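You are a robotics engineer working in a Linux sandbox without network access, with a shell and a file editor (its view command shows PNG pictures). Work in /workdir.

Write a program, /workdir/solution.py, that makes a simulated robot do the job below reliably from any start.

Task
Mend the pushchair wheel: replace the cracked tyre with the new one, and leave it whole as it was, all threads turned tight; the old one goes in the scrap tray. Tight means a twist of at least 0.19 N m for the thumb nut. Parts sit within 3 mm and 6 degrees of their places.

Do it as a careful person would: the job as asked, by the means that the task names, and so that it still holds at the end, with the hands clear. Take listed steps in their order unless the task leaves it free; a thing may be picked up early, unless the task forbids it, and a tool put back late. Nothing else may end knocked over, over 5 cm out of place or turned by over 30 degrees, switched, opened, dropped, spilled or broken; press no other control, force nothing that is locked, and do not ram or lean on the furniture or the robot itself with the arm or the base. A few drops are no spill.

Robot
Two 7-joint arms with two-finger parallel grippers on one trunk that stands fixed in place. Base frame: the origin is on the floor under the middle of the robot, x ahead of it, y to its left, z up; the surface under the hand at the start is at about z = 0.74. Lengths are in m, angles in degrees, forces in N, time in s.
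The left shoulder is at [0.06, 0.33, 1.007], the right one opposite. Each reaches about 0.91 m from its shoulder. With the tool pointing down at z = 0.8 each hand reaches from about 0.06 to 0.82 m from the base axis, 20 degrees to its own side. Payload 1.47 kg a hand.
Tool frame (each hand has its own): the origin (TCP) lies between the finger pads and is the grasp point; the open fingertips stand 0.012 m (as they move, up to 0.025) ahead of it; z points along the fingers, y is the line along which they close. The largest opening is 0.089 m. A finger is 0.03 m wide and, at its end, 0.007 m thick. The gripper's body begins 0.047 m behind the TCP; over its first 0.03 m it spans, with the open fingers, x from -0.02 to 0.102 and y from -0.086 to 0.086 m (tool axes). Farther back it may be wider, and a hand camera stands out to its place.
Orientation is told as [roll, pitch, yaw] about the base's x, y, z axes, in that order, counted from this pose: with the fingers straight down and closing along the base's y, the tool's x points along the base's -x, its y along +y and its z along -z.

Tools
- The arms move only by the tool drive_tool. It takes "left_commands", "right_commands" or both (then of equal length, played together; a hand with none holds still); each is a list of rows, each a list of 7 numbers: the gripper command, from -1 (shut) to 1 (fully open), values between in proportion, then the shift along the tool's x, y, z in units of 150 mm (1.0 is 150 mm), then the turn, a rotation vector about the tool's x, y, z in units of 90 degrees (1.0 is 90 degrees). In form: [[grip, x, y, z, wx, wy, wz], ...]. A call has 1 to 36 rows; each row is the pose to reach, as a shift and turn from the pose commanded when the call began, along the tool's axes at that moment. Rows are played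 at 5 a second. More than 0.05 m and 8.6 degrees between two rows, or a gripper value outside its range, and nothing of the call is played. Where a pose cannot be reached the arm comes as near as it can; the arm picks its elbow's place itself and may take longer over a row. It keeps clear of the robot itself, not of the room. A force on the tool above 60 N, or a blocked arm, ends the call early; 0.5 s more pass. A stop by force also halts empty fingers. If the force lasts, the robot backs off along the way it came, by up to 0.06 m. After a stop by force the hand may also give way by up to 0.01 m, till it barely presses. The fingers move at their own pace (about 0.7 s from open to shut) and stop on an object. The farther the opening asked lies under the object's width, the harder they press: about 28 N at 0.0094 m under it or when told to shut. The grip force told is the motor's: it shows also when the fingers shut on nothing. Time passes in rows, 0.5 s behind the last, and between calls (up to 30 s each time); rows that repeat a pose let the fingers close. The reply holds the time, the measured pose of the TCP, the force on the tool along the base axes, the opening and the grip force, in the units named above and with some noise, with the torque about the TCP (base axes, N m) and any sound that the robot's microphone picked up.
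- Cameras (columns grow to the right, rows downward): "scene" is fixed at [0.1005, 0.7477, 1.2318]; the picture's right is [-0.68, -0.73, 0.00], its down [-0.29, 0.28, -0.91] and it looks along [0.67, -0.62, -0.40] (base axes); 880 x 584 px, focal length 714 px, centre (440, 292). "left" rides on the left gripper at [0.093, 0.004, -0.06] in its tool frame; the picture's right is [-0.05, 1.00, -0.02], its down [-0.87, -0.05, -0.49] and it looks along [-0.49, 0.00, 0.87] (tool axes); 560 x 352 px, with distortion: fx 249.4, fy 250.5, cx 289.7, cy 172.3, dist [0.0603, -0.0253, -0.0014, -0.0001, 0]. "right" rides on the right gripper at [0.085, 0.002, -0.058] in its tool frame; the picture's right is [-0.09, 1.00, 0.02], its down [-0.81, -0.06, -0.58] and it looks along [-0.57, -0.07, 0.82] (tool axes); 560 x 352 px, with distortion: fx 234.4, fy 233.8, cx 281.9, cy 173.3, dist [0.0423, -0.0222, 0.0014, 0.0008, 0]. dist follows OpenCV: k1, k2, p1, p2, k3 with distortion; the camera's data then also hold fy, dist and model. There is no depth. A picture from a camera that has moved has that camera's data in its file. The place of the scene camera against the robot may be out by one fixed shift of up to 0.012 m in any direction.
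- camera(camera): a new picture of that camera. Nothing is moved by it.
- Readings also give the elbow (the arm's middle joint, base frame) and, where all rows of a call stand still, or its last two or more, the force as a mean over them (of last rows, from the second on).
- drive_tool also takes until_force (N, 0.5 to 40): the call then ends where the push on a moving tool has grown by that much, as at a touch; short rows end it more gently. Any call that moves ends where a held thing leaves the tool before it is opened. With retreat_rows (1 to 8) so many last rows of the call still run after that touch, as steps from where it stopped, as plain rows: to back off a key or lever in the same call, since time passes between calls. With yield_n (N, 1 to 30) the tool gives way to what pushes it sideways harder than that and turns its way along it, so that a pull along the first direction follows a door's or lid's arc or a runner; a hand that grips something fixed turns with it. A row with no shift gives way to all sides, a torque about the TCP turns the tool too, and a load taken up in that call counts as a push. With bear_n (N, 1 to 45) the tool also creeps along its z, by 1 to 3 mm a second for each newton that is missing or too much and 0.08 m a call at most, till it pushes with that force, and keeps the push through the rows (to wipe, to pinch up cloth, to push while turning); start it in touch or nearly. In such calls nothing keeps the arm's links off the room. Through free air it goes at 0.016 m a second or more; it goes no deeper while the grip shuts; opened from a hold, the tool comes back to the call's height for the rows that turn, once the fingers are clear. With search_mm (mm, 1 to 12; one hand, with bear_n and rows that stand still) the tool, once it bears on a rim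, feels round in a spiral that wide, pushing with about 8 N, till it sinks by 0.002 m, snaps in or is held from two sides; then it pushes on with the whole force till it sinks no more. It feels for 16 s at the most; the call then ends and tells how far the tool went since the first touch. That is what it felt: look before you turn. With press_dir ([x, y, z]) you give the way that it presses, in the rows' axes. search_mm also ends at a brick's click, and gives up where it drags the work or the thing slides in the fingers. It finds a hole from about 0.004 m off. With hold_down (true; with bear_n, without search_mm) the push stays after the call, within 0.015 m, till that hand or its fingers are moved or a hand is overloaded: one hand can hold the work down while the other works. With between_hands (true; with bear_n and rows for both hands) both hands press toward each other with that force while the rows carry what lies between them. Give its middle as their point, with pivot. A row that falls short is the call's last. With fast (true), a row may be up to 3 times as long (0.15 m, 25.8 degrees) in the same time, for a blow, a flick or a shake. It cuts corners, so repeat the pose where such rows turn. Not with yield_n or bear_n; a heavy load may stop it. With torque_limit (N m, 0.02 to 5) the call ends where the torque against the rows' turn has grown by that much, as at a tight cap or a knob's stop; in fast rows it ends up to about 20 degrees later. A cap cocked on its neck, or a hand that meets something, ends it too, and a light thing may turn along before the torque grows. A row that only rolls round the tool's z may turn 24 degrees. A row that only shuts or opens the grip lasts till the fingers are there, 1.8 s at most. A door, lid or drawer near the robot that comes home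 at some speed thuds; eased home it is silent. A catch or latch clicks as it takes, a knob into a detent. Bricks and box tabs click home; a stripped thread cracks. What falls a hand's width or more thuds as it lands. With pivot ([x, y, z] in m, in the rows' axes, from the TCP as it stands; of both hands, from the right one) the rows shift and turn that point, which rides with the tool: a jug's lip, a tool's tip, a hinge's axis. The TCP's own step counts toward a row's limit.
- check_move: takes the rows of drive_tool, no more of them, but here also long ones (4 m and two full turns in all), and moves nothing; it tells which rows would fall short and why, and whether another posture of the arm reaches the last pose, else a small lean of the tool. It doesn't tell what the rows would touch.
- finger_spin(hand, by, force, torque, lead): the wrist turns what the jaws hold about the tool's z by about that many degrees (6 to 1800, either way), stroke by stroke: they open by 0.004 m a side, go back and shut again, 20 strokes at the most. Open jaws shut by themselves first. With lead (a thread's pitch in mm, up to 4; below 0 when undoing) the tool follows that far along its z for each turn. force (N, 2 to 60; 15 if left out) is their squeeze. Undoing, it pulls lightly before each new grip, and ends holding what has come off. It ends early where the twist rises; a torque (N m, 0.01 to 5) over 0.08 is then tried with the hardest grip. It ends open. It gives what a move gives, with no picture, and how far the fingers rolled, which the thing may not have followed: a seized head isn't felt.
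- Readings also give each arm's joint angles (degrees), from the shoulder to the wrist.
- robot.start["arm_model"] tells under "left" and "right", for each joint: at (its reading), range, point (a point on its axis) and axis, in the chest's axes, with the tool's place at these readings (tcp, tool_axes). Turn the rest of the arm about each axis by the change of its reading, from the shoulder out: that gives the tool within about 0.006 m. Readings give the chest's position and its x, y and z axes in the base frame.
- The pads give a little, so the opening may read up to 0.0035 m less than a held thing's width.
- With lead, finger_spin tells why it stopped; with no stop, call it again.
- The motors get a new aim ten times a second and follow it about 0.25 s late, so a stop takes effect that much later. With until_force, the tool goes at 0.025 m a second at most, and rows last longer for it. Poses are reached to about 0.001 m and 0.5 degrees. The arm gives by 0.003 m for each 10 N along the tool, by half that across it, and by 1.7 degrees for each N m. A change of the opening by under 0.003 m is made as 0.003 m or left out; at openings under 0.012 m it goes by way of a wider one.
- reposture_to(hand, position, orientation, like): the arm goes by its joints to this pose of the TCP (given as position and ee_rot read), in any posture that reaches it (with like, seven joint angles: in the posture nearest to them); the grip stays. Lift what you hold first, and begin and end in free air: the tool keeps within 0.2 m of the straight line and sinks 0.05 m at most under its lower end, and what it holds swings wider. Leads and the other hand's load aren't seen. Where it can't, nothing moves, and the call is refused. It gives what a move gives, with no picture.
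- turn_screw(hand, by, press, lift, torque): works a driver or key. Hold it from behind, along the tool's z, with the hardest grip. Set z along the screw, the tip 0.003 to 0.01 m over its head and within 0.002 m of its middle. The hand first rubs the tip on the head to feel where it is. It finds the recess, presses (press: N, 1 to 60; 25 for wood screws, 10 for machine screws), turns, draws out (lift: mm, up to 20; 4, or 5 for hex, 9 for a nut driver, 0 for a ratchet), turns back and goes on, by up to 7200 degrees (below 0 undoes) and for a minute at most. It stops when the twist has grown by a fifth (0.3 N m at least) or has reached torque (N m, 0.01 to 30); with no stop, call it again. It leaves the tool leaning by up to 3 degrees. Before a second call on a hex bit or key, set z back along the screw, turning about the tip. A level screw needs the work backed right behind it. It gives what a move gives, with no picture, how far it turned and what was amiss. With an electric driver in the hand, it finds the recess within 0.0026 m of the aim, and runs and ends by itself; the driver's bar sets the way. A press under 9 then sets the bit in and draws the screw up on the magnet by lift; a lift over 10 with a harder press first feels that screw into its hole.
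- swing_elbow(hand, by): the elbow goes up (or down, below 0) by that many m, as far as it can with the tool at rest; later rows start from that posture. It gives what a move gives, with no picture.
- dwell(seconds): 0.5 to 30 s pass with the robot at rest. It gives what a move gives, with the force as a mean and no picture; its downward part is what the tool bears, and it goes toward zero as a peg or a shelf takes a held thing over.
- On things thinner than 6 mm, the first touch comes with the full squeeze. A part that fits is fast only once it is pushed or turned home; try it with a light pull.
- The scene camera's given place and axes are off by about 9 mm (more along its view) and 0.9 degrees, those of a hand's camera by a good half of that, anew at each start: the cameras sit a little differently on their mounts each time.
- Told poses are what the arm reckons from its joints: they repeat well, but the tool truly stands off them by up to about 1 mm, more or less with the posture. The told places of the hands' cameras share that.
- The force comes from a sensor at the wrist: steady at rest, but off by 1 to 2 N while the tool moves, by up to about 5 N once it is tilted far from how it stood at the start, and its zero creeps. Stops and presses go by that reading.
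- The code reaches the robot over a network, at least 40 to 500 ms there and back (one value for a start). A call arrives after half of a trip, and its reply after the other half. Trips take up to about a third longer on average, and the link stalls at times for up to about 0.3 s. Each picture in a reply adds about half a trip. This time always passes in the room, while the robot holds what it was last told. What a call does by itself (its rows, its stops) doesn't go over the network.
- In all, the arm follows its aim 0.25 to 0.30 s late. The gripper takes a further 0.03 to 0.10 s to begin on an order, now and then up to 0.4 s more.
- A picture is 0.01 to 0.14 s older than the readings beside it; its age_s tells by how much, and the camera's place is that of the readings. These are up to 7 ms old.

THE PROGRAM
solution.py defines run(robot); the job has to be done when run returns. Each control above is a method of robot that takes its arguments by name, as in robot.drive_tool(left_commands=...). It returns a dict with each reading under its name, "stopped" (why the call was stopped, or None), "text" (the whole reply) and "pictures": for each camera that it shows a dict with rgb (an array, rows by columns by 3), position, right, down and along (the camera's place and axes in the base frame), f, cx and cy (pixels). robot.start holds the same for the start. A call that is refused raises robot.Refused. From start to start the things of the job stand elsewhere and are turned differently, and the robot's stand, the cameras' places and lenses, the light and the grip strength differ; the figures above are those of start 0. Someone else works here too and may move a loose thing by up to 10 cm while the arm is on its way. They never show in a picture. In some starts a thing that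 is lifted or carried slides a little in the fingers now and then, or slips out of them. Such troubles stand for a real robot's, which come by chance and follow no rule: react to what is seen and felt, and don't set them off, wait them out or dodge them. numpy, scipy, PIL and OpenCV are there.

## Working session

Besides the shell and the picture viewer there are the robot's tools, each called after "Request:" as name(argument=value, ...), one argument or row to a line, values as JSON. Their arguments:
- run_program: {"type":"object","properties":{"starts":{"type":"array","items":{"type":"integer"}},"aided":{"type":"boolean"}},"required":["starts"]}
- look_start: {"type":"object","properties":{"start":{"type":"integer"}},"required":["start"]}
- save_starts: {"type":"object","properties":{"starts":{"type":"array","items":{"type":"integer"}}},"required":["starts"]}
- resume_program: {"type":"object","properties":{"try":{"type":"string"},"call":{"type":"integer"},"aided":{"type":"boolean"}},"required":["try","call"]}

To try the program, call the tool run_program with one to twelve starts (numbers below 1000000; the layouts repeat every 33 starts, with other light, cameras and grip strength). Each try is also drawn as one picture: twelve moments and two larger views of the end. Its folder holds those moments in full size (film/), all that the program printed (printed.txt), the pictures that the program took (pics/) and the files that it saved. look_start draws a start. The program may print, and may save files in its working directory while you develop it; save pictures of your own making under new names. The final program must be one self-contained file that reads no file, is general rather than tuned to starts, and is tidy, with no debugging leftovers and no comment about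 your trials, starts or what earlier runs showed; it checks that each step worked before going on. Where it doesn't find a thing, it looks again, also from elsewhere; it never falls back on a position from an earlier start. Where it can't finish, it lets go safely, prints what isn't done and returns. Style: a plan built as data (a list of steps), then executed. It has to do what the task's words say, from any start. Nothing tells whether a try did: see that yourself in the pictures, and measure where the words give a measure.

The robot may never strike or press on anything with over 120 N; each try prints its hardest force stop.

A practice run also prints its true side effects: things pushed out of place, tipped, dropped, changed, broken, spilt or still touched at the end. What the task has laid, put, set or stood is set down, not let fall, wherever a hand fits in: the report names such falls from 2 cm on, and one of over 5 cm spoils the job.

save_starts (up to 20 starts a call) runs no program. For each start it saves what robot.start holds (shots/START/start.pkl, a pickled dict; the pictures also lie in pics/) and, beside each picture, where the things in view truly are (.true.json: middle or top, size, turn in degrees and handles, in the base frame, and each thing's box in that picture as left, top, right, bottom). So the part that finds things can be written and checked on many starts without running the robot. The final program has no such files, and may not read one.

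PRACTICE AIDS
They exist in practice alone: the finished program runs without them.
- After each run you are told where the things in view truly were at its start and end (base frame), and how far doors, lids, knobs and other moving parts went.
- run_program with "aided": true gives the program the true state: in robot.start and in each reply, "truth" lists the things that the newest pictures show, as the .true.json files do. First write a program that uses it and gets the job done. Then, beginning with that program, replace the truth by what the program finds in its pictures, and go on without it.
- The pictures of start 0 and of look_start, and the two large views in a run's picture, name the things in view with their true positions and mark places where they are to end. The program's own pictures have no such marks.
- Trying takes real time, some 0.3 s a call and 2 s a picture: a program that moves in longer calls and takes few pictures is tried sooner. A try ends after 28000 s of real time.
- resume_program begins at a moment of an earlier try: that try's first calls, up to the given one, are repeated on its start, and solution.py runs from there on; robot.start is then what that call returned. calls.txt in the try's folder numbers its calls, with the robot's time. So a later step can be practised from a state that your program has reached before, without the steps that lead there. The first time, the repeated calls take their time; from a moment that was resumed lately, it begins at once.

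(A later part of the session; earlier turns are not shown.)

```bash
cd /workdir/dev && sed -n 1,430p job.py
```

```text
# ---------------------------------------------------------------- the work

TOLD_TABLE = 0.74
TRAVEL_HEIGHT = 0.185
BETWEEN_ARMS = (0.36, 0.0)
WORKING_TURN = -60  # of the hand against the arm's bearing: the camera is then on the robot's side
SURE, FAIR = 0.6, 0.45  # the share of a contour that has to lie on edges: anywhere, and in a known place
TOPPLED = 45  # the lean from which on a part has to be stood up again
LYING = [tipped(toward, 90) for toward in range(0, 360, 15)]
PITCHES = (-22, 48)  # between which the hand keeps clear of the table
LEANS = ((-22, PITCHES[0]), (22, PITCHES[1]))  # the hand's least and greatest roll and pitch
ROUGH = [0.01, 0.01, 0.01, 0, 0, 0]  # the slack of a first fit
TIGHT = 0.3  # N m
UNSURE_LEVELS = (-0.016, -0.008, 0.0, 0.008, 0.016)  # to try while the table and the cameras are not measured

Hold = namedtuple("Hold", "part foot axes")  # in the tool's axes
Choice = namedtuple("Choice", "place angles drawback", defaults=[0.0])  # of a pose for the hand


class Job:
    """What is known of the work, and the skills that the plan calls. Each step may be begun again."""

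    def __init__(self, robot):
        self.robot = robot
        readings = dict(robot.start)
        self.arms = [Arm(robot, side, readings) for side in SHOULDERS]
        self.main = self.arm = self.arms[0]
        self.hub = np.array([0.55, 0.0, TOLD_TABLE])  # where the axle meets the table
        self.map = self.tray = self.hold = self.spokes = None
        self.poses = {}
        self.failed_grasps = []
        self.rim_overturned = False

    # ------------------------------------------------------------ getting about

    @property
    def table(self):
        return self.hub[2]

    @property
    def travel_level(self):
        hanging = self.hold.foot[2] + self.hold.part.droop(self.held_pose()[1]) if self.hold else 0.0
        return self.table + max(TRAVEL_HEIGHT, AXLE_TOP + 0.011 + hanging)

    def partner(self, arm):
        return next(other for other in self.arms if other is not arm)

    def rise(self):
        if self.arm.aim[2] < self.travel_level - 0.003:
            self.arm.move(at_height(self.arm.aim, self.travel_level), step=0.01 if self.hold else 0.025)

    def travel(self, place, angles, gap=None):
        """Goes up, over everything on the table, and down to a pose."""
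        arm, step = self.arm, 0.03 if self.hold else 0.04
        self.rise()
        arm.raise_elbow()
        way = [at_height(place, max(place[2], self.travel_level)), place]
        swing = HAND_LENGTH * np.radians(max(np.hypot(*leaning[:2]) for leaning in (arm.aim_angles, angles)))
        if swing > 0.01:
            # The wrist of a leaning hand swings out as the hand turns, which takes reach to spare.
            arm.move(arm.drawn_in(arm.aim, swing + 0.008), step=step)
            way.insert(0, arm.drawn_in(way[0], swing + 0.008))
        arm.move(*way, angles=angles, gap=gap, step=step, rest=1)

    def hover(self, place, height, turn):
        """Holds the hand over a place, or as near to that as it reaches."""
        place = self.arm.nearest_reached(at_height(place, self.table + height))
        self.travel(place, [0, 0, self.arm.azimuth(place) + turn])

    def stand_aside(self, arm):
        """Lifts a hand high in front of its own shoulder, where its elbow keeps clear of the walls too."""
        self.arm = arm
        self.hover(arm.shoulder + [0.3, 0, 0], 0.5, np.clip(arm.yaw - arm.azimuth(arm.aim), -340, -20))

    def work_with(self, arm):
        if arm is not self.arm:
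            self.stand_aside(self.arm)
            self.arm = arm

    def begin_with(self, arm):
        self.stand_aside(self.partner(arm))
        self.main = self.arm = arm

    # ------------------------------------------------------------ looking

    def look(self):
        arm = self.arm
        picture = self.robot.camera(camera=arm.side)["pictures"][arm.side]
        return View(picture, (arm.place, arm.axes, arm.gap), arm.mount)

    def views_of(self, place, height, spread, first_turn=WORKING_TURN):
        """Pictures of a place, each from somewhere else."""
        limit = max(abs(place[1]), 0.36)
        for turn, aside, higher in ((first_turn, 0, 0), (-20, 1, 0), (-110, -1, 0),
                                    (-190, 0, 0.05), (-270, 0, 0.05), (-350, 0, 0.08)):
            self.hover([place[0], np.clip(place[1] + aside * spread, -limit, limit)], height + higher, turn)
            yield self.look()

    def on_wheel(self, part):
        """Whether the axle runs through the part."""
        foot = self.poses[part].foot
        return apart(foot, self.hub) < max(0.012, 0.85 * part.offset) and foot[2] > self.table + 0.02

    def on_table(self, part):
        _, foot, axes = self.poses[part]
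        return abs(foot[2] - self.table) < 0.003 and lean(axes) < 8 and not self.in_tray(foot, -part.radius / 2)

    def seated(self, part, proud):
        _, foot, axes = self.poses[part]
        return (self.on_wheel(part) and apart(foot, self.hub) < 0.003 and lean(axes) < 4
                and foot[2] < self.table + part.seat + proud + 0.0025 and not (part is RIM and self.rim_overturned))

    def in_tray(self, places, margin):
        return np.abs((places - self.tray.foot) @ self.tray.axes)[..., :2].max(-1) < 0.1 - margin

    def spot_on_axle(self, view, part):
        feet = self.hub + np.arange(part.seat - 0.002, part.entry + 0.004, 0.001)[:, None] * UP
        shape = replace(part.shape, drums=[*part.shape.drums, (0.0056, 0, AXLE_TOP - part.seat)])
        if not part.offset:
            return best_of(search(view, shape, part.colour, levels, [0.0003, 0.0003, 0.005, 0.01, 0.01, 0])
                           for levels in np.split(feet, [5]))
        tilts = [UPRIGHT] + [tipped(toward, 6) for toward in range(0, 360, 45)]
        return search(view, shape, part.colour, self.possible(part, feet), [0.003, 0.003, 0.005, 0.1, 0.1, 0], tilts)

    def possible(self, part, feet):
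        """The feet at which a part would neither be sunk in wheel or table, nor be another of its shape."""
        above = feet[:, 2] - self.table
        feet = feet[above > np.where(apart(feet, self.hub) > 0.05, -0.005, part.seat - 0.009)]
        for other, pose in self.poses.items():
            if other is not part and other.shape is part.shape:
                feet = feet[apart(feet, pose.foot) > 0.03]
        return feet

    def ground(self, view, part, reach):
        """A fine grid on the table and the tray's floor, where the part would show and be large enough."""
        feet = self.possible(part, level_grid(at_height(self.poses[part].foot, self.table), reach, 0.002))
        feet = feet[np.linalg.norm(feet - view.position, axis=-1) < 38 * part.radius]
        feet = feet[ray_radii(feet - self.hub, view.position - self.hub, 0.0, 0.06)[0] > 0.055]
        feet[self.in_tray(feet, 0.0), 2] += TRAY_FLOOR
        return feet

    def spot_standing(self, view, part, reach, least=SURE):
        feet = self.ground(view, part, reach)
        on_table = search(view, part.shape, part.colour, feet, [0.005, 0.005, 0.0003, 0, 0, 0])
        return best_of(seen for seen, bar in ((on_table, least), (self.spot_on_axle(view, part), FAIR))
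                       if seen.share > bar)

    def spot_again(self, view, part, pose):
        slack = [0.003, 0.003, 0.05 * part.radius, 0.03, 0.03, 0.05 * (lean(pose.axes) > TOPPLED)]
        seen = fit_pose(view, part.shape, pose.foot, pose.axes, slack)
        return seen if seen.share > FAIR else UNSEEN

    def spot_leaning(self, view, part, reach):
        """Seeks a large part that rests on something: gently tipped anywhere, or propped against the wheel."""
        middle = at_height(self.poses[part].foot, self.table)
        near = self.possible(part, level_grid(middle, reach, 0.006, np.arange(0, 0.11, 0.02)))
        gentle = [tipped(toward, by) for by, each in ((0, 360), (15, 60), (30, 30)) for toward in range(0, 360, each)]
        steep = [tipped(toward, by) for by in (40, 55, 70) for toward in range(0, 360, 15)]
        at_wheel = [level_grid(self.hub + 0.08 * heading(bearing(axes[:, 2])), 0.036, 0.006,
                               part.droop(axes) + np.array([-0.008, 0.003, 0.014])) for axes in steep]
        sightings = [search(view, part.shape, part.colour, feet, [0.02] * 3 + [0.3, 0.3, 0.1], attitudes, coarse=True)
                     for feet, attitudes in ((near, gentle), (at_wheel, steep))]
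        return best_of(seen for seen in sightings if seen.share > FAIR and len(self.possible(part, seen.foot[None])))

    def spot_lying(self, view, part, reach):
        feet = self.ground(view, part, reach) + part.radius * UP
        seen = search(view, part.shape, part.colour, feet, [0.005, 0.005, 0.0005, 0, 0, 0.2], LYING)
        return seen if seen.share > SURE else UNSEEN

    def spot_on_rim(self, view, part, _):
        feet = level_grid(self.hub, 0.06, 0.0015, (0.078,))
        feet = feet[np.abs(apart(feet, self.hub) - 0.04) < 0.02]
        attitudes = LYING[::2] + [UPRIGHT] + [tipped(toward, 15) for toward in range(0, 360, 60)]
        seen = best_of(search(view, part.shape, part.colour, feet + part.droop(axes) * UP,
                              [0.005, 0.005, 0.002] + [0.1] * 3, [axes]) for axes in attitudes)
        return seen if seen.share > SURE + 0.1 else UNSEEN

    def tell_ends(self, view, seen):
        """The cap's outline is much the same either way round, but its open end is darker than its lip."""
        share, foot, axes = seen
        facing = view.facing(foot + CAP_WALL / 2 * axes[:, 2], axes)
        if abs(facing) < EDGE_ON:
            return UNSEEN
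        end = foot + CAP_WALL * axes[:, 2] * (facing > 0)
        inside, lip = (np.median(sample(view.rgb, view.project(end + ring(radius, 0, 24) @ axes.T))[:, 0])
                       for radius in (0.008, 0.0185))
        if (inside < 0.8 * lip) != (facing > 0):
            return seen
        length = np.interp(abs(axes[2, 2]), [0, 1], [CAP_WALL, CAP.height])
        return Sighting(share, foot + length * axes[:, 2], axes * [1, -1, -1])

    def note(self, part, seen):
        """Keeps a sighting; how a round part is turned about its axis is carried over from before."""
        tilt = tipped(bearing(seen.axes[:, 2]), lean(seen.axes))
        self.poses[part] = seen._replace(axes=tilt @ spun(bearing(self.poses[part].axes[:, 0])))

    def confirmed(self, part, seen):
        """Whether a part is where it was expected, or else shows in its new place from another side as well."""
        if self.poses[part].share and np.linalg.norm(seen.foot - self.poses[part].foot) < 0.015:
            return True
        first = self.arm.yaw - self.arm.azimuth(self.arm.aim)
        for turn in (turn for turn in (-20, -110, -200, -290) if abs(turn - first) > 35):
            self.hover(seen.foot - 0.06 * heading(self.arm.azimuth(seen.foot) + turn), 0.225, turn)
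            view = self.look()
            again = self.spot_again(view, part, seen)
            if again.share > SURE and abs(view.facing(seen.foot, seen.axes)) > EDGE_ON:
                return apart(again.foot, seen.foot) < 0.002 + part.radius / 10
        return False

    def locate(self, part):
        ways = [self.spot_standing] + ([self.spot_leaning] if part.large else [self.spot_lying, self.spot_on_rim])
        for nearer, reach, height in ((0.0, 0.13, TRAVEL_HEIGHT), (0.0, 0.45, 0.23), (0.22, 0.45, 0.23)):
            for view in self.views_of(self.poses[part].foot - [nearer, 0, 0], height, reach / 2):
                for spot in ways:
                    seen = spot(view, part, reach)
                    if seen.share and part is CAP and apart(seen.foot, self.hub) > 0.005:
                        seen = self.tell_ends(view, seen)
                    if seen.share and self.confirmed(part, seen):
                        self.note(part, seen)
                        return self.inspect_rim(view) if part is RIM else None
        raise Trouble(f"the {part.name} is not to be seen")

    def inspect_rim(self, view):
        """Notes which face of the outer rim is up, and how its spokes are turned."""
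        share, foot, axes = self.poses[RIM]
        self.rim_overturned = fit_pose(view, RIM_LIP_SHAPE, foot, axes, [0.002] * 3 + [0.05] * 3).share > 0.65
        turn = wrap(spoke_angle([view], foot) - self.spokes - bearing(axes[:, 0]), 60)
        self.poses[RIM] = Sighting(share, foot, axes @ spun(turn))

    def spot_tray(self, view, middle, reach):
        """Returns whether the tray shows, and notes its place if that is a new one."""
        if self.hold:
            view.tyre_in_hand = self.held_pose()
            again = fit_pose(view, TRAY_SHAPE, *self.tray[1:], [0.002, 0.002, 0.001, 0, 0, 0.02])
            if again.share > SURE + 0.1 and apart(again.foot, self.tray.foot) < 0.005:
                return True
        attitudes = [spun(angle) for angle in range(0, 90, 5)]
        feet = level_grid(at_height(middle, self.table), reach, 0.004)
        slack = [0.01, 0.01, 0.001 if self.arm.mount.any() else 0.01, 0, 0, 0.1]
        seen = search(view, TRAY_SHAPE, ORANGE, feet, slack, attitudes)
        if seen.share > SURE + 0.1:
            self.tray = seen._replace(foot=at_height(seen.foot, self.table))
        return seen.share > SURE + 0.1

    def locate_tray(self):
        if not any(self.spot_tray(view, self.tray.foot, 0.15) for view in self.views_of(self.tray.foot, 0.24, 0.1)):
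            raise Trouble("the scrap tray is not to be seen")

    def calibrate(self, shape, colour, crisp_shape, foot):
        """Sees a round thing from all sides, which tells both its foot and how the camera sits on the hand."""
        self.hover(foot, 0.215, -40)
        views = []
        for height, turns in ((0.215, (-40, -160, -280)), (0.16, (-280, -160, -40))):
            for turn in turns:
                place = self.arm.nearest_reached(at_height(foot, self.table + height))
                self.arm.move(place, angles=[0, 0, self.arm.azimuth(foot) + turn], gap=FULL_GAP, rest=2)
                views.append(self.look())
        feet = level_grid(foot, 0.03, 0.0015, np.arange(-0.016, 0.017, 0.004))
        sightings = [search(view, shape, colour, feet, ROUGH) for view in views]
        if sum(seen.share > 0.5 for seen in sightings) < 4:
            raise Trouble("the hand's camera does not show the work clearly")
        start = at_height(np.mean([seen.foot for seen in sightings if seen.share > 0.5], axis=0), foot[2])
        numbers, share = match_contours(views, crisp_shape, lambda n: (start + [n[0], n[1], 0], UPRIGHT),
                                        [0.01] * 2 + [0.005] * 3 + [0.01] * 3, FAR, mount_of=lambda n: n[2:])
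        if share < SURE:
            raise Trouble("the hand camera's pictures do not agree")
        self.arm.mount = numbers[2:]
        return start + [numbers[0], numbers[1], 0], views

    # ------------------------------------------------------------ making room

    def obstacles(self, but=None):
        """Upright drums round all that stands on the table, as rows of x, y, top and radius."""
        drums = [(*(self.hub + top * UP), radius) for top, radius in STAND]
        drums += [(*(self.tray.foot + self.tray.axes @ point), 0.003) for point in TRAY_SHAPE.points]
        drums += [(*(pose.foot + max(part.shape.circles)[1] * UP), part.radius)
                  for part, pose in self.poses.items() if part is not but]
        return np.array(drums + [(*point, 0.006) for point in self.map.clutter])

    def yaws(self, place):
        """The yaws that the wrist allows at a place."""
        return self.arm.azimuth(place) + np.arange(-350, 0, 10)

    def roomiest(self, part, choices):
        """The place and angles that leave the hand most room while it handles this part."""
        drums, underside = self.obstacles(but=part), hand_underside(part.opening)
        drums = drums[apart(drums, choices[0].place) < 0.33]
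        if self.hold and self.askew(90):
            # The part will be picked up once more, with the hand leaning the other way.
            underside = np.vstack([underside, underside @ turned(np.radians([0, np.ptp(PITCHES), 0]))])

        def cost(choice):
            place, angles, drawback = choice
            points = (place + underside @ tool_axes(angles).T)[:, None]
            room = np.maximum(apart(points, drums) - drums[:, 3], points[..., 2] - drums[:, 2]).min(1, initial=1)
            spare = self.arm.spare_reach(place, self.travel_level)
            at_wrist = self.arm.spare_leaning(place, angles, self.travel_level)
            cramped = (np.maximum(0.015 - room, 0) ** 2).sum() + max(0.002 - room.min(), 0) + max(0.006 - at_wrist, 0)
            twisted = abs(angles[2] - self.arm.azimuth(place) - WORKING_TURN)
            failures = sum(apart(place, where) < 0.015 and np.abs(wrap(how - angles)).max() < 20
                           for where, how in self.failed_grasps)
            stretched = 10 * max(0.1 - spare, 0) + 300 * max(0.01 - spare, 0)
            return drawback + 1e4 * cramped + twisted / 200 + stretched + 15 * failures

        return min(choices, key=cost)[:2]

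    def roomiest_yaw(self, foot):
        return self.roomiest(self.hold.part, [Choice(*self.hand_pose(foot, yaw)) for yaw in self.yaws(foot)])[1][2]

    def free_spot(self, radius, arms, but=None):
        """A bare place near the wheel, well within reach, with room for the fingers round it."""
        cells, drums = self.map.cells, self.obstacles(but)
        usable = (self.map.room > radius) & (apart(cells, self.hub) < 0.4) & ~self.in_tray(cells, 0.0)
        cells, room = cells[usable], self.map.room[usable]
        room = np.minimum(room + 0.015, (apart(cells[:, None], drums) - drums[:, 3]).min(1)) - radius
        spare = np.min([arm.spare_reach(cells, self.table + TRAVEL_HEIGHT) for arm in arms], axis=0)
        far = apart(cells, self.hub)
        merit = 8 * np.minimum(room, 0.05) + 2 * np.minimum(spare, 0.11) - np.abs(far - 0.16)
        merit[(room < 0.012) | (spare < -radius / 2)] = -np.inf
        if not np.isfinite(merit).any():
            raise Trouble("there is no room on the table")
        return at_height(cells[merit.argmax()], self.table)

    # ------------------------------------------------------------ handling

    def held_pose(self):
        return self.arm.place + self.arm.axes @ self.hold.foot, self.arm.axes @ self.hold.axes

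    def leaned(self, place, angles):
        """The hand's angles, leaned so as to bring the wrist nearer where the arm would else fall short."""
        lack = np.clip(0.01 - self.arm.spare_leaning(place, angles, self.travel_level), 0, 0.1)
        return angles - np.degrees(1.15 * lack / HAND_LENGTH) * heading(self.arm.azimuth(place) + 90 - angles[2])

    def hand_pose(self, foot, yaw, righted=True):
        """Where the hand has to be for the held part to stand on this place, as nearly upright as it can."""
        def place_for(angles):
            axes = tool_axes(angles)
            return foot + self.hold.part.droop(axes @ self.hold.axes) * UP - axes @ self.hold.foot

        x, y, z = TOOL_DOWN @ self.hold.axes[:, 2] if righted else UP
        level = [*np.clip(np.degrees([np.arcsin(y), -np.arctan2(x, z)]), *LEANS), yaw]
        leaned = self.leaned(place_for(level), level)
        return place_for(leaned), leaned

    def askew(self, by=12):
        return lean(TOOL_DOWN @ self.hold.axes) > by

    def gripping(self, part):
        return self.arm.gap > 0.35 * part.width and self.arm.read("finger_force") > 5

    def require_grip(self):
        if not self.gripping(self.hold.part):
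            raise Trouble(f"the {self.hold.part.name} has slipped out of the fingers")

    def require_straight(self, within=12):
        """Puts a part down again, to be taken anew, unless it is seen to sit straight in the fingers."""
        if not self.check_hold() or self.askew(within):
            name = self.hold.part.name
            self.park()
            raise Trouble(f"the {name} sat askew in the fingers")

    def check_hold(self):
        """Sees how the part sits in the fingers now. Returns whether that could be made out."""
        self.require_grip()
        part, view, frame = self.hold.part, self.look(), self.arm.axes
        foot, axes = self.held_pose()
        slack = [0.004, 0.001, 0.004, 0.1, 0.1, 0] if part.offset else [0.0007, 0.0002, 0.004, 0.01, 0.04, 0]
        seen = fit_pose(view, part.shape, foot, axes, slack, frame)
        shifts = np.array([(x, 0, z) for x in range(-10, 11) for z in range(-10, 17)]) / 1000 @ frame.T
        sags = (-8, -4, 0, 4, 8) if part.offset else (0,)
        turns = np.radians([(sag, swing, 0) for sag in sags for swing in range(-30, 31, 5)]) @ frame.T
        colour = {} if part.offset else part.colour  # too much of a tyre is outside the picture to go by that
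        for enough, wider in ((0.8, 1), (FAIR, 2)):
            if seen.share < enough and (part.large or not self.askew(TOPPLED)):
                slid = search(view, part.shape, colour, foot + wider * shifts, slack, turned(wider * turns) @ axes,
                              frame, coarse=wider > 1)
                if slid.share and slid.share > seen.share + 0.08 + 7 * np.linalg.norm(slid.foot - foot):
                    seen = slid
        if seen.share > FAIR:
            self.hold = Hold(part, (seen.foot - self.arm.place) @ frame, frame.T @ seen.axes)
        return seen.share > FAIR

    def straight_grasps(self, part):
        """The hand's poses that take a part along its axis, or as nearly so as the hand can lean."""
        def place_for(side, angles):
            _, across, along = tool_axes(angles).T
            return pads - side * unit(across - (across @ axis) * axis) - PAD_DEPTH * along

        _, foot, axes = self.poses[part]
        toward, tilt = bearing(axes[:, 2]), lean(axes) if lean(axes) > 4 else 0.0
        axis = tipped(toward, tilt)[:, 2]
        deeper = 0.006 if part.large and tilt > 10 else 0.0
        pads = foot + axis * (part.depth - PAD_DEPTH - deeper)
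        for yaw, side in product(self.yaws(foot), {part.offset, -part.offset}):
            x, y, z = tipped(toward - yaw, tilt)[:, 2]
            aligned = [*np.clip(np.degrees([-np.arcsin(y), np.arctan2(x, z)]), *LEANS), yaw]
            leaned = self.leaned(place_for(side, aligned), aligned)
            crooked = 100 * (1 + tool_axes(aligned)[:, 2] @ axis) + 0.3 * abs(leaned[0] - aligned[0])
            yield Choice(place_for(side, leaned), leaned, crooked)

    def slanted_grasps(self, part):
        """The hand's poses that reach under the wheel, or take a toppled part so that it can be tipped upright."""
        _, foot, axes = self.poses[part]
        yaws, middle = self.yaws(foot), foot + part.height / 2 * axes[:, 2]
        if TOPPLED < lean(axes) < 180 - TOPPLED:
            yaws = yaws.mean() + wrap(bearing(axes[:, 2]) + np.array([0, 180]) - yaws.mean())
        for pitch, yaw in product((PITCHES[0], 0, 20, 40), yaws):
            across, _, along = tool_axes([0, pitch, yaw]).T
            level = foot[2] - part.droop(axes) + 0.002 + 0.015 * abs(across[2]) - tip_length(part.width) * along[2]
            wrong_end = part is CAP and heading(yaw) @ axes[:, 2] > 0.5
            yield Choice(middle + along * (level - middle[2]) / along[2], [0, pitch, yaw],
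                         5 + pitch / 20 + 5 * wrong_end)

    def grasps(self, part):
        upright = part.large or lean(self.poses[part].axes) < TOPPLED
        centred = list(self.straight_grasps(part)) if upright else []
        if part.large or self.on_wheel(part) and upright:
            return centred
        return [Choice(place + shift * heading(angles[2]), angles, drawback + 400 * abs(shift))
                for place, angles, drawback in (*centred, *self.slanted_grasps(part)) for shift in (0, -0.008, 0.008)]

    def reach_for(self, part):
        """Sets the open fingers round a part, looking again on the way down."""
        before = self.poses[part]
        place, angles = self.roomiest(part, self.grasps(part))
        self.failed_grasps.append((place, np.array(angles)))
        along = tool_axes(angles)[:, 2]
        straight = along @ before.axes[:, 2] < -0.98
        back = -along * (part.height + tip_length(part.opening) - part.depth + 0.01 if straight else 0.06)
```

```bash
cd /workdir/dev && sed -n 430,860p job.py
```

```text
        back = -along * (part.height + tip_length(part.opening) - part.depth + 0.01 if straight else 0.06)
        self.travel(at_height(place + back, self.travel_level), angles, part.opening)
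        if self.arm.feel_down(place + back, 8, step=0.02):
            raise Trouble(f"the hand met something on the way to the {part.name}")
        self.arm.move()
        if self.on_table(part) or self.seated(part, part.proud):
            seen = self.spot_standing(self.look(), part, 0.01, FAIR)
        else:
            seen = self.spot_again(self.look(), part, before)
        if not seen.share or np.linalg.norm(seen.foot - before.foot) > 0.008:
            self.poses[part] = before._replace(share=0.0)
            raise Trouble(f"the {part.name} is no longer where it was")
        self.note(part, seen)
        if self.seated(part, 0.0) and not part.offset:
            self.note(part, seen._replace(foot=self.hub + part.seat * UP))
        _, foot, axes = self.poses[part]
        place = place + foot - before.foot
        self.arm.move(place + back, place, step=0.004, until_force=4)
        if np.linalg.norm(self.arm.place - place) > 0.0035:
            raise Trouble(f"the fingers met something on the way to the {part.name}")
        if not self.on_wheel(part) and fit_pose(self.look(), part.shape, foot, axes, [0.002] * 3 + [0] * 3).share < 0.4:
            raise Trouble(f"the {part.name} is not between the fingers")

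    def pick(self, part):
        """Takes a part from where it was last seen, and lifts it."""
        arm = self.arm
        self.reach_for(part)
        in_hand = (self.poses[part].foot - arm.place) @ arm.axes
        if part is NUT and self.on_wheel(NUT):
            self.unscrew()
        else:
            arm.move(gap=0)
        if not self.gripping(part) or abs(arm.gap - part.width) > 0.005:
            raise Trouble(f"the fingers did not get hold of the {part.name}")
        in_hand[1] = np.copysign(part.offset, in_hand[1])
        self.hold = Hold(part, in_hand, arm.axes.T @ self.poses[part].axes)
        start, angles = arm.aim, arm.aim_angles
        if not self.work_free(part):
            self.require_grip()
            arm.move(start, angles=angles, step=0.004, until_force=20)
            self.release()
            raise Trouble(f"the {part.name} caught on something")
        self.rise()
        self.check_hold()
        self.failed_grasps.clear()

    def work_free(self, part):
        """Eases a part away from the wheel, so that it can be lifted straight up. Returns whether it came."""
        arm, (_, foot, axes), way, angles = self.arm, self.poses[part], [], None
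        if part.offset and self.seated(part, 0.0):
            # A tyre tips in the fingers, and wedges on the inner rim unless all its play is on the far side.
            inward = heading(bearing(foot - arm.aim))
            arm.move(arm.aim + 0.004 * inward + 0.002 * UP, step=0.0005, until_force=3)
            way = [arm.aim + shift * inward + lift * UP for shift, lift in ((0, 0.01), (0.006, 0.025), (0.006, 0.04))]
        elif part.offset and self.on_wheel(part):
            # One that hangs on the axle hooks under the inner rim, until it is swung level about its high side.
            toward = bearing(axes[:, 2])
            level = foot + part.offset * (UPRIGHT - tipped(toward, lean(axes))) @ heading(toward)
            *way, angles = self.hand_pose(at_height(level, max(level[2], self.table + part.entry)), arm.yaw)
        elif foot[2] < self.table + 0.04 and apart(foot, self.hub) < part.radius + 0.075:
            outward = (part.radius + 0.09 - apart(foot, self.hub)) * heading(bearing(foot - self.hub))
            way = [arm.aim + 0.005 * UP, arm.aim + 0.005 * UP + outward]
        return not way or not arm.move(*way, angles=angles, step=0.003, until_force=10)

    def follow_nut(self):
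        """Sets the open fingers level with the nut, wherever it stands on its thread."""
        seen = self.spot_on_axle(self.look(), NUT)
        if seen.share > SURE:
            self.poses[NUT] = seen
        self.arm.move(at_height(self.hub, self.poses[NUT].foot[2] + NUT.depth),
                      angles=[0, 0, self.arm.yaw], gap=NUT.opening, step=0.005)

    def unscrew(self):
        for by, force in [(360, 60)] + [(1800, 40)] * 6:
            if not self.seated(NUT, NUT.proud - 0.004):
                # A nut that was let go at the very end of its thread catches there until it is turned forward.
                self.arm.spin(by=150, force=20, lead=THREAD_PITCH_MM)
            if "come off" in self.arm.spin(by=-by, force=force, lead=-THREAD_PITCH_MM):
                return
            self.follow_nut()
        raise Trouble("the thumb nut does not come off")

    def release(self):
        part = self.hold.part
        self.poses[part] = Sighting(1.0, *self.held_pose())
        self.arm.move(gap=self.arm.gap + 0.014)
        self.hold, self.arm.caution = None, 0.0
        self.rise()

    def carry(self, foot, yaw):
        place, angles = self.hand_pose(foot, yaw, righted=not self.askew())
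        self.travel(at_height(place, self.travel_level), angles)

    def lower(self, foot, yaw):
        place, angles = self.hand_pose(foot, yaw, righted=not self.askew())
        self.arm.move(at_height(place, self.arm.aim[2]), angles=angles)
        if self.arm.feel_down(place, 8, step=0.02):
            self.require_grip()
            self.avoid(foot)
        self.arm.move()

    def avoid(self, foot):
        if apart(foot, self.hub) > 0.05:
            self.map.clutter = np.vstack([self.map.clutter, at_height(foot, self.table + 0.03)])
        raise Trouble(f"the {self.hold.part.name} met something on its way down")

    def set_down(self, foot, watch=lambda: None):
        """Stands the held part on a free place; watch looks at that place on the way down."""
        yaw = self.roomiest_yaw(foot)
        self.carry(foot, yaw)
        self.check_hold()
        watch()
        self.lower(foot + 0.04 * UP, yaw)
        watch()
        known = self.check_hold()
        place, angles = self.hand_pose(foot, yaw)
        blocked = self.arm.move(place + 0.03 * UP, angles=angles, until_force=8)
        touched = blocked or self.arm.feel_down(place - 0.025 * UP)
        self.require_grip()
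        if not touched:
            raise Trouble(f"the {self.hold.part.name} did not meet the table")
        if known and self.arm.place[2] > place[2] + 0.012:
            self.avoid(foot)
        self.release()

    def park(self, *also_for):
        part = self.hold.part
        self.set_down(self.free_spot(0.072 if self.askew(TOPPLED) else part.radius, [self.arm, *also_for], but=part))
        self.locate(part)

    def take(self, part, carrier):
        """Gets a part into this arm's hand; one out of its reach is handed over by way of the table."""
        if not self.hold:
            arm, foot = carrier if self.on_table(part) else self.main, self.poses[part].foot
            self.pick_with(arm if self.on_wheel(part) else self.arm_for(foot, arm, part.offset), part)
        if part is RIM and self.rim_overturned:
            self.turn_over()
        if self.arm is not carrier:
            self.park(carrier)
            self.pick_with(carrier, part)

    def turn_over(self):
        """Passes the rim to the other hand, which takes it by its other boss and so brings its other face up."""
        def place_for(arm, back):
            return middle + (RIM.depth - RIM.height / 2 + back) * np.sign(arm.shoulder * [0, 1, 0])

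        def roll_inward(arm, *stages):
            for roll in stages:
                place = place_for(arm, 0.05 + HAND_LENGTH * (1 - np.sin(np.radians(roll))))
                arm.move(place, angles=[roll * np.sign(arm.shoulder[1]), 0, -180])
                arm.raise_elbow()

        self.require_straight(5)
        giver, taker, middle = self.arm, self.partner(self.arm), np.array([0.48, 0, self.table + 0.33])
        for arm, gap in ((taker, RIM.opening), (giver, None)):
            self.arm = arm
            self.travel(place_for(arm, 0.3), [0, 0, -180], gap)
            roll_inward(arm, 30, 60, 90)
        giver.move(place_for(giver, 0), rest=1)
        foot, axes = self.held_pose()
        middle = foot + RIM.height / 2 * axes[:, 2]
        taker.move(place_for(taker, 0.03), place_for(taker, 0), step=0.004, until_force=5)
        taker.move(gap=0)
        if abs(taker.gap - RIM.width) < 0.004:
            self.arm, self.hold, self.rim_overturned = taker, Hold(RIM, RIM.depth * UP, TOOL_DOWN), False
        holder, empty = self.arm, self.partner(self.arm)
        empty.move(gap=RIM.opening)
        for arm in (empty, holder):
            roll_inward(arm, 90, 60, 30, 0)
            self.stand_aside(arm)
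        if self.rim_overturned:
            raise Trouble("the other hand did not get hold of the outer rim")

    def arm_for(self, foot, preferred, overhang):
        """An arm that comes within this overhang of a place, if possible hardly leaning its hand."""
        for least, arm in product((-0.01, -0.085), (preferred, self.partner(preferred))):
            if arm.spare_reach(foot, self.table + TRAVEL_HEIGHT) + overhang > least:
                return arm
        raise Trouble("neither arm reaches far enough")

    def pick_with(self, arm, part):
        if arm is not self.arm:
            self.work_with(arm)
            if self.on_table(part) and not arm.mount.any():
                self.calibrate(part.shape, part.colour, part.shape, self.poses[part].foot)
            self.locate(part)
        self.pick(part)

    def put_on(self):
        """Slides the held part over the axle, turned as it was, and feels for the way in if it catches."""
        arm, part = self.arm, self.hold.part
        seat = self.hub + (part.seat + part.proud) * UP
        yaw = self.roomiest_yaw(seat)
        if part in (RIM, SPACER, CAP):
            azimuth = arm.azimuth(self.hub)
            turn = wrap(180 - azimuth - bearing((TOOL_DOWN @ self.hold.axes)[:, 0])) - 180
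            yaw = azimuth + np.clip(turn, -355, -5)
        if not self.askew():
            self.carry(seat, yaw)
        self.require_straight()
        self.lower(self.hub + (part.entry + 0.008) * UP, yaw)
        self.require_straight()
        home = self.hand_pose(seat, yaw)[0]
        arm.move(at_height(home, arm.aim[2]), angles=self.hand_pose(seat, yaw)[1])
        arm.feel_down(home - 0.005 * UP)
        self.require_grip()
        if arm.place[2] > home[2] + 0.004:
            arm.move(rest=2, bear_n=6, search_mm=5)
            self.require_grip()
        if arm.place[2] > home[2] + 0.004:
            raise Trouble(f"the {part.name} did not slide on")
        self.release()

    # ------------------------------------------------------------ the plan's steps

    def find_wheel(self):
        def spot_wheel(view):
            return search(view, WHEEL_SHAPE, RED, level_grid(self.hub, 0.55, 0.0025, UNSURE_LEVELS), ROUGH)

        wheel = best_of(spot_wheel(View(picture)) for picture in self.robot.start["pictures"].values())
        for arm in self.arms:
            if wheel.share < SURE:
                self.begin_with(arm)
                ahead = self.hub + [-0.1, arm.shoulder[1] / 2, 0]
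                wheel = next((seen for seen in map(spot_wheel, self.views_of(ahead, 0.33, 0.15))
                              if seen.share > SURE), UNSEEN)
        if wheel.share < SURE:
            raise Trouble("the wheel is not to be seen")
        self.hub = at_height(wheel.foot, TOLD_TABLE)
        self.begin_with(min(self.arms, key=lambda arm: apart(arm.shoulder, self.hub)))

    def survey(self):
        """Finds the new tyre, the tray and the bare parts of the table, and the wheel again."""
        views, wheel, tyre = [], UNSEEN, UNSEEN
        feet = level_grid(self.hub, 0.48, 0.003, UNSURE_LEVELS)
        for view in self.views_of(self.hub - 0.18 * heading(self.arm.azimuth(self.hub)), 0.36, 0.18, -10):
            views.append(view)
            wheel = best_of([wheel, search(view, WHEEL_SHAPE, RED, feet[apart(feet, self.hub) < 0.1], ROUGH)])
            tyre = best_of([tyre, search(view, TYRE_SHAPE, BLACK, feet[apart(feet, self.hub) > 0.1], ROUGH)])
            self.spot_tray(view, self.hub, 0.5)
            if self.tray and min(wheel.share, tyre.share) > SURE:
                self.hub, self.poses[NEW_TYRE] = at_height(wheel.foot, self.table), tyre
                known = [(self.hub, 0.11), (tyre.foot, 0.1), (self.tray.foot, 0.165)]
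                self.hover(BETWEEN_ARMS, 0.36, -10)
                self.map = TableMap([views[0], self.look()], self.hub, known)
                return
        raise Trouble("the wheel, the new tyre and the scrap tray are not all to be seen")

    def feel_table(self):
        spot = self.free_spot(0.02, [self.arm]) + tip_length(0) * UP
        self.travel(spot + 0.03 * UP, [0, 0, self.arm.azimuth(spot) + WORKING_TURN], gap=0)
        heights = []
        for _ in range(2):
            if not self.arm.feel_down(spot - 0.03 * UP):
                raise Trouble("the fingers did not meet the table")
            heights.append(self.arm.place[2] - tip_length(0))
            self.arm.move(self.arm.aim + 0.008 * UP)
        if np.ptp(heights) > 0.0015:
            raise Trouble("two touches of the table disagree")
        self.hub = at_height(self.hub, np.mean(heights))
        self.poses[NEW_TYRE] = self.poses[NEW_TYRE]._replace(foot=at_height(self.poses[NEW_TYRE].foot, self.table))

    def measure_axle(self):
        self.hub, views = self.calibrate(WHEEL_SHAPE, RED, FLANGE_SHAPE, self.hub)
        self.spokes = spoke_angle(views, self.hub + RIM.seat * UP)
        for part in (CAP, NUT, SPACER, RIM, OLD_TYRE):
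            self.poses[part] = Sighting(1.0, self.hub + part.seat * UP, UPRIGHT)

    def set_aside(self, part):
        if not self.hold:
            self.locate(part)
            if self.on_table(part):
                return
        self.take(part, self.main)
        self.park()
        if not self.on_table(part):
            raise Trouble(f"the {part.name} does not stand on the table")

    def scrap(self, part):
        def scrapped():
            self.locate(part)
            return self.in_tray(self.poses[part].foot, 0.065)

        def watch_tray():
            if self.spot_tray(self.look(), goal, 0.13) and apart(self.tray.foot, goal) > 0.012:
                raise Trouble("the scrap tray is no longer where it was")

        if not self.hold:
            self.locate_tray()
            if scrapped():
                return
        self.take(part, self.arm_for(self.tray.foot, self.main, part.offset))
        self.locate_tray()
        goal = at_height(self.tray.foot, self.table + TRAY_FLOOR)
        self.set_down(goal, watch_tray)
        self.locate_tray()
        if not scrapped():
            raise Trouble(f"the {part.name} does not lie in the tray")

    def mount(self, part):
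        if not self.hold:
            self.work_with(self.main)
            self.locate(part)
            if self.seated(part, part.proud):
                return
        self.take(part, self.main)
        self.put_on()
        self.locate(part)
        if not self.seated(part, part.proud):
            raise Trouble(f"the {part.name} does not sit in its place")

    def align_rim(self):
        """Fits the outer rim, and turns it in its seat if its spokes do not stand as they did."""
        self.mount(RIM)
        error = wrap(bearing(self.poses[RIM].axes[:, 0]), 60)
        if abs(error) > 3:
            self.reach_for(RIM)
            self.arm.move(gap=0)
            self.arm.move(angles=self.arm.aim_angles - [0, 0, error], rest=1)
            self.arm.move(gap=RIM.opening)
            self.mount(RIM)

    def tighten(self):
        arm = self.main
        self.mount(NUT)
        level = self.poses[NUT].foot[2] + NUT.depth
        self.travel(at_height(self.hub, level), [0, 0, arm.azimuth(self.hub) + WORKING_TURN], NUT.opening)
        for _ in range(8):
            stopped = arm.spin(by=1800, force=20, lead=THREAD_PITCH_MM, torque=TIGHT)
            self.follow_nut()
            if "twist" in stopped:
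                break
        if not self.seated(NUT, 0.0):
            self.set_aside(NUT)
            raise Trouble("the thumb nut did not run down to its seat")
        if "twist" not in arm.spin(by=40, force=20, lead=THREAD_PITCH_MM, torque=TIGHT):
            raise Trouble("the thumb nut does not resist a second twist")
        self.rise()

    def press_cap(self):
        arm = self.main
        self.mount(CAP)
        top = self.hub + (CAP.seat + CAP.height + tip_length(0)) * UP
        for force, step in ((28, 0.002), (40, 0.003)):
            if not arm.last_heard("snap"):
                self.travel(top + 0.01 * UP, [0, 0, arm.azimuth(self.hub) + WORKING_TURN], gap=0)
                arm.feel_down(top - 0.05 * UP, force, step)
                self.rise()
        arm.move(gap=CAP.opening)
        self.locate(CAP)
        if not arm.last_heard("snap") or not self.seated(CAP, 0.0):
            self.set_aside(CAP)
            raise Trouble("the hub cap did not snap home")

    def withdraw(self):
        self.stand_aside(self.arm)

    # ------------------------------------------------------------ after a trouble

    def recover(self):
        """Lifts the hand clear: with the part if that is still held and comes freely, else with open fingers."""
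        if self.hold and (not self.gripping(self.hold.part)
                          or self.arm.move(at_height(self.arm.aim, self.travel_level), until_force=20)):
            self.poses[self.hold.part] = Sighting(0.0, *self.held_pose())
            self.hold = None
        if not self.hold:
            self.arm.move(gap=max(self.arm.gap + 0.012, 0.04))
            self.work_with(self.main)
        self.rise()

    def let_go(self):
        if self.hold:
            self.set_down(self.free_spot(self.hold.part.radius, [self.arm], but=self.hold.part))


# ---------------------------------------------------------------- the plan

PLAN = [
    ("find the wheel", Job.find_wheel),
    ("look over the table", Job.survey),
    ("feel the table's height", Job.feel_table),
    ("measure where the axle is", Job.measure_axle),
    ("pull the hub cap off", Job.set_aside, CAP),
    ("unscrew the thumb nut", Job.set_aside, NUT),
    ("take the spacer off", Job.set_aside, SPACER),
    ("take the outer rim off", Job.set_aside, RIM),
    ("put the cracked tyre in the scrap tray", Job.scrap, OLD_TYRE),
    ("fit the new tyre", Job.mount, NEW_TYRE),
    ("fit the outer rim, turned as it was", Job.align_rim),
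    ("fit the spacer", Job.mount, SPACER),
    ("fit the thumb nut and turn it tight", Job.tighten),
    ("fit the hub cap and press it home", Job.press_cap),
    ("take the hands clear", Job.withdraw),
]
GIVING_UP = [("put down what is held", Job.let_go), ("take the hands clear", Job.withdraw)]
TRIES = 10


def attempt(job, title, action, *arguments):
    """Runs one action. Returns whether it worked."""
    try:
        action(job, *arguments)
        return True
    except (Trouble, job.robot.Refused) as trouble:
        print(f"Trying to {title}: {trouble}")
        return False


def persist(job, step):
    for _ in range(TRIES):
        if attempt(job, *step):
            return True
        attempt(job, "lift the hand clear", Job.recover)
    return False


def run(robot):
    job = Job(robot)
    for number, step in enumerate(PLAN):
        if not persist(job, step):
            for last_step in GIVING_UP:
                persist(job, last_step)
            print("Not done:", "; ".join(title for title, *_ in PLAN[number:]))
            return
    print("The wheel is mended, and the cracked tyre lies in the scrap tray.")
```

```bash
cd /workdir/dev && cat debug.py drops.py tr ty ctx lg ed.py
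```

```text
# ---------------------------------------------------------------- DEBUG (not in the final file)
from scipy.spatial import cKDTree
import pickle as _pickle, traceback as _tb, time as _time
np.set_printoptions(suppress=True, precision=1, linewidth=200)
_T = {}; _N = [0]; _J = []; _LAST = [None]; _EL = {}
_NAME = {'spacer': 'axle spacer'}
def _now(): return _J[0].arm.readings['time'] if _J else 0
def _log(*a):
    with open('log.txt', 'a') as f: print('[%4.0f]' % _now(), *a, file=f)
def _terr(part, foot, axes):
    t = _T.get(_NAME.get(part.name, part.name))
    if not t: return ''
    if foot is None: return 'true %s tilt %s' % ((t['centre'] - _J[0].hub) * 1000, t['tilt'])
    return 'err %s tilt %s yaw %s' % ((foot + part.height / 2 * axes[:, 2] - t['centre']) * 1000, t['tilt'], t['yaw'])
def _look(self):
    arm = self.arm
    r = self.robot.camera(camera=arm.side)
    for t in r.get('truth') or []: _T[t['name']] = t
    pic = r['pictures'][arm.side]
    tag = [f.name for f in _tb.extract_stack() if f.name not in ('_look', 'w', '<genexpr>', 'views_of')][-1]
    _pickle.dump({'tag': tag, 'cam': arm.side, 'pic': pic, 'place': arm.place, 'axes': arm.axes, 'gap': arm.gap, 'truth': dict(_T), 'z0': self.table,
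                  'now': [t['name'] for t in r.get('truth') or []], 'poses': {p.name: tuple(s) for p, s in self.poses.items()}, 'tray': self.tray and tuple(self.tray),
                  'hub': self.hub, 'mount': arm.mount, 'hold': self.hold and (self.hold.part.name, self.hold.foot, self.hold.axes)}, open('v%03d_%s.pkl' % (_N[0], tag), 'wb'))
    _N[0] += 1
    return View(pic, (arm.place, arm.axes, arm.gap), arm.mount)
Job.look = _look
def _after(cls, name, fn):
    old = getattr(cls, name)
    def w(self, *a, **k):
        t = _time.process_time(); r = old(self, *a, **k); _LAST[0] = _time.process_time() - t; fn(self, r, *a, **k); return r
    setattr(cls, name, w)
def _init(self, r, robot):
    _J.append(self)
    for t in robot.start.get('truth') or []: _T[t['name']] = t
_after(Job, '__init__', _init)
def _call(self, r, control, **k):
    e = self.read('elbow'); o = abs(e[1])
    if o > max(_EL.get(self.side, 0) + 0.02, 0.42): _EL[self.side] = o; _log('ELBOW', self.side, e * 100, self.read('joint angles'), self.place * 100)
    ex = [x for x in r['text'].split('\n') if x and not x.startswith(('left_', 'right_', 'time', 'chest', 'truth', 'stops so far')) and 'joints allow' not in x]
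    if control == 'swing_elbow': return _log('swing')
    if 'work_free' in [f.name for f in _tb.extract_stack()] or control != 'drive_tool' or 'bear_n' in k or [x for x in ex if 'push on the tool' not in x and 'grew' not in x and 'hardest' not in x and not x.startswith('stopped in row')]:
        _log(control, [q for q in k if 'commands' not in q and control == 'drive_tool'], ex, 'p', (self.place - _J[0].hub) * 1000, 'yaw %.0f' % self.yaw, 'F', self.read('contact_force'), 'gap %.1f' % (self.gap * 1000))
_after(Arm, 'call', _call)
_after(Arm, 'feel_down', lambda s, r, low, *a, **k: _log('feel', r, 'rel', (s.place - low) * 1000, 'h %.1f' % (1000 * (s.place[2] - _J[0].table)), 'F', s.read('contact_force'), 'gap %.1f' % (s.gap * 1000)))
def _seen(name):
    def f(s, r, v, p, *a):
        p = p if isinstance(p, Part) else CAP
        _log('v%03d' % (_N[0] - 1), name, p.name, bool(r.share), '%.2f' % r.share, *(((r.foot - s.hub) * 1000, 'lean %.1f' % lean(r.axes)) if r.share else ()), _terr(p, r.foot, r.axes), '(%.0fs)' % _LAST[0] if _LAST[0] > 1.5 else '')
    _after(Job, name, f)
for _n in ('spot_standing', 'spot_again', 'spot_leaning', 'spot_lying', 'spot_on_rim', 'tell_ends'): _seen(_n)
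_after(Job, 'spot_tray', lambda s, r, *a: _log('v%03d' % (_N[0] - 1), 'tray', r, *(('%.2f' % s.tray.share, (s.tray.foot - s.hub) * 1000, 'scrap' in _T and (s.tray.foot - _T['scrap']['top'])[:2] * 1000) if r else ())))
_fp = fit_pose; _SH = []
def fit_pose(*a, **k):
    r = _fp(*a, **k); _SH.append(r.share); return r
_ch = Job.check_hold
def _check(s):
    del _SH[:]; r = _ch(s); x, y, z = TOOL_DOWN @ s.hold.axes[:, 2]
    _log('v%03d' % (_N[0] - 1), 'hold', s.hold.part.name, r, '%.2f/%.2f' % (_SH[0], max(_SH)), s.hold.foot * 1000, 'lean', np.degrees([y, np.arctan2(x, z)]), 'gap %.1f' % (s.arm.gap * 1000), _terr(s.hold.part, *s.held_pose()))
    return r
Job.check_hold = _check
_after(Job, 'reach_for', lambda s, r, p: _log('v%03d' % (_N[0] - 1), 'between', p.name, '%.2f' % _SH[-1]))
_after(Job, 'roomiest', lambda s, r, p, h: _log('roomiest', p.name, (r[0] - s.hub) * 1000, np.array(r[1]) - [0, 0, s.arm.azimuth(r[0])]))
_after(Job, 'calibrate', lambda s, r, *a: _log('cal', s.arm.side, r[0] * 1000, s.arm.mount[:3] * 1000, np.degrees(s.arm.mount[3:]), 'hub cap' in _T and (r[0] - [*_T['hub cap']['centre'][:2], _T['new tyre']['foot_top_z'][0]]) * 1000))
def _map(s, r):
    n = 101; im = np.clip(s.map.room * 3000, 0, 255).reshape(n, n); im = np.dstack([im] * 3).astype(np.uint8)
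    im.reshape(-1, 3)[cKDTree(s.map.cells[:, :2]).query(s.map.clutter[:, :2])[1]] = (0, 0, 255); cv2.imwrite('map.png', cv2.resize(im[::-1, ::-1], None, fx=3, fy=3, interpolation=cv2.INTER_NEAREST))
_after(Job, 'survey', _map)
_att = attempt
def attempt(job, title, action, *a):
    _log('==', title)
    def act(job, *a):
        try: (getattr(Job, action.__name__, action) if action.__name__ != 'w' else action)(job, *a)
        except BaseException as e:
            _log('TROUBLE', e, [f.name for f in _tb.extract_tb(e.__traceback__) if f.name not in ('w', 'act', 'move', 'play', '_play')]); raise
    return _att(job, title, act, *a)
_after(Job, 'inspect_rim', lambda s, r, v: _log('spokes %.1f' % bearing(s.poses[RIM].axes[:, 0]), _T.get('outer rim', {}).get('yaw'), 'lip %.2f' % _SH[-1]))

# ---------------------------------------------------------------- practice only: let parts fall on purpose
_play0 = Arm.play; _D = {'hold': None, 'left': None, 'count': {}, 'step': None, 'rng': None}
_att1 = attempt
def attempt(job, title, action, *a):
    if title not in ('lift the hand clear', 'put down what is held'): _D['step'] = title
    import io, contextlib
    with contextlib.redirect_stdout(io.StringIO()): return _att1(job, title, action, *a)
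def _play(self, poses, **options):
    job = _J[0]
    if _D['rng'] is None: _D['rng'] = np.random.default_rng(int(abs(self.place[0]) * 1e6) + SEED)
    if not job.hold: _D['hold'] = None
    elif _D['hold'] is None:
        _D['hold'] = True
        _D['left'] = _D['rng'].uniform(0.04, 0.2 if 'fit' in _D['step'] and SEED < 100 else 0.33) if _D['count'].get(_D['step'], 0) < DROPS and not job.askew() else 99
    if job.hold and not options:
        way = np.cumsum([np.linalg.norm(b[0] - a[0]) for a, b in zip([(self.aim,)] + poses, poses)])
        ok = (way > _D['left']) & np.array([SEED >= 100 or apart(p + tool_axes(a) @ job.hold.foot, job.hub) > job.hold.part.radius + 0.075 for p, a in poses])
        if SEED >= 200:
            r = np.array([apart(p + tool_axes(a) @ job.hold.foot, job.hub) for p, a in poses]); r0 = apart(job.held_pose()[0], job.hub)
            want = 0.0 + 0.36 * (_D['left'] % 0.29)
            ok = ((r - want) * (r0 - want) < 0) & (_D['left'] < 50) & (job.hold.part.large or SEED >= 300); way = 0 * way
        if ok.any():
            k = int(np.argmax(ok)); _D['left'] = 99
            _D['count'][_D['step']] = _D['count'].get(_D['step'], 0) + 1
            _play0(self, poses[:k + 1])
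            _log('DROP', job.hold.part.name, (job.held_pose()[0] - job.hub) * 1000)
            self.grip = 2 * (self.gap + 0.012) / FULL_GAP - 1
            _play0(self, poses[k + 1:k + 3] or [poses[k]]); self.grip = -1.0; _play0(self, [(self.aim, self.aim_angles)])
            raise Trouble('dropped on purpose')
        _D['left'] -= way[-1]
    return _play0(self, poses, **options)
Arm.play = _play
_ir = Job.inspect_rim
def _insp(s, v):
    _ir(s, v)
    if SEED % 100 == 1 and 'fit the outer' in _D['step'] and not _D.get('flipped'): _D['flipped'] = s.rim_overturned = True; _D['count'][_D['step']] = 9
Job.inspect_rim = _insp
#!/bin/bash
for d in /workdir/runs/$1_*; do echo -n "-- ${d##*start}:"; grep TROUBLE $d/log.txt | grep -v purpose | sed 's/.*TROUBLE //; s/\[.*//; s/the //g; s/arm did not arrive: //; s/stopped in row [0-9]* ([a-z]* hand)//' | cut -c1-50 | uniq -c | head -${2:-12} | tr '\n' ';' | sed 's/  */ /g'; echo; done
#!/bin/bash
for d in /workdir/runs/$1_*; do echo -n "${d##*start}: "; sed -n '/== put the cracked/,/hold cracked/p' $d/log.txt | grep "roomiest\|until_force" | head -${2:-3} | sed 's/  */ /g; s/([a-z]* hand).*\] p/ p/; s/.*until_force.\]//; s/.*tyre//; s/yaw [-0-9]*//; s/\] \[.*//' | tr '\n' '|'; echo; done
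#!/bin/bash
# ctx run pattern before after [width]
grep -m1 -B$3 -A$4 "$2" /workdir/runs/$1/log.txt | sed 's/array//g; s/  */ /g; s/; the commanded pose is now the measured one//; s/ (the readings are from after the stop)//; s/approached as far as the arm can: //' | grep -v '\] swing\|lift the hand' | cut -c1-${5:-190}
#!/bin/bash
# lg run pattern lines [width]
sed -n "/$2/,\$p" /workdir/runs/$1/log.txt | head -${3:-20} | sed 's/array//g; s/  */ /g; s/; the commanded pose is now the measured one//' | cut -c1-${4:-210}
def sub(f, old, new):
    s=open(f).read(); assert s.count(old)==1,(f,old,s.count(old)); open(f,'w').write(s.replace(old,new))
def between(f, a, b, new):
    s=open(f).read(); i=s.index(a); j=s.index(b,i); open(f,'w').write(s[:i]+new+s[j:])
```

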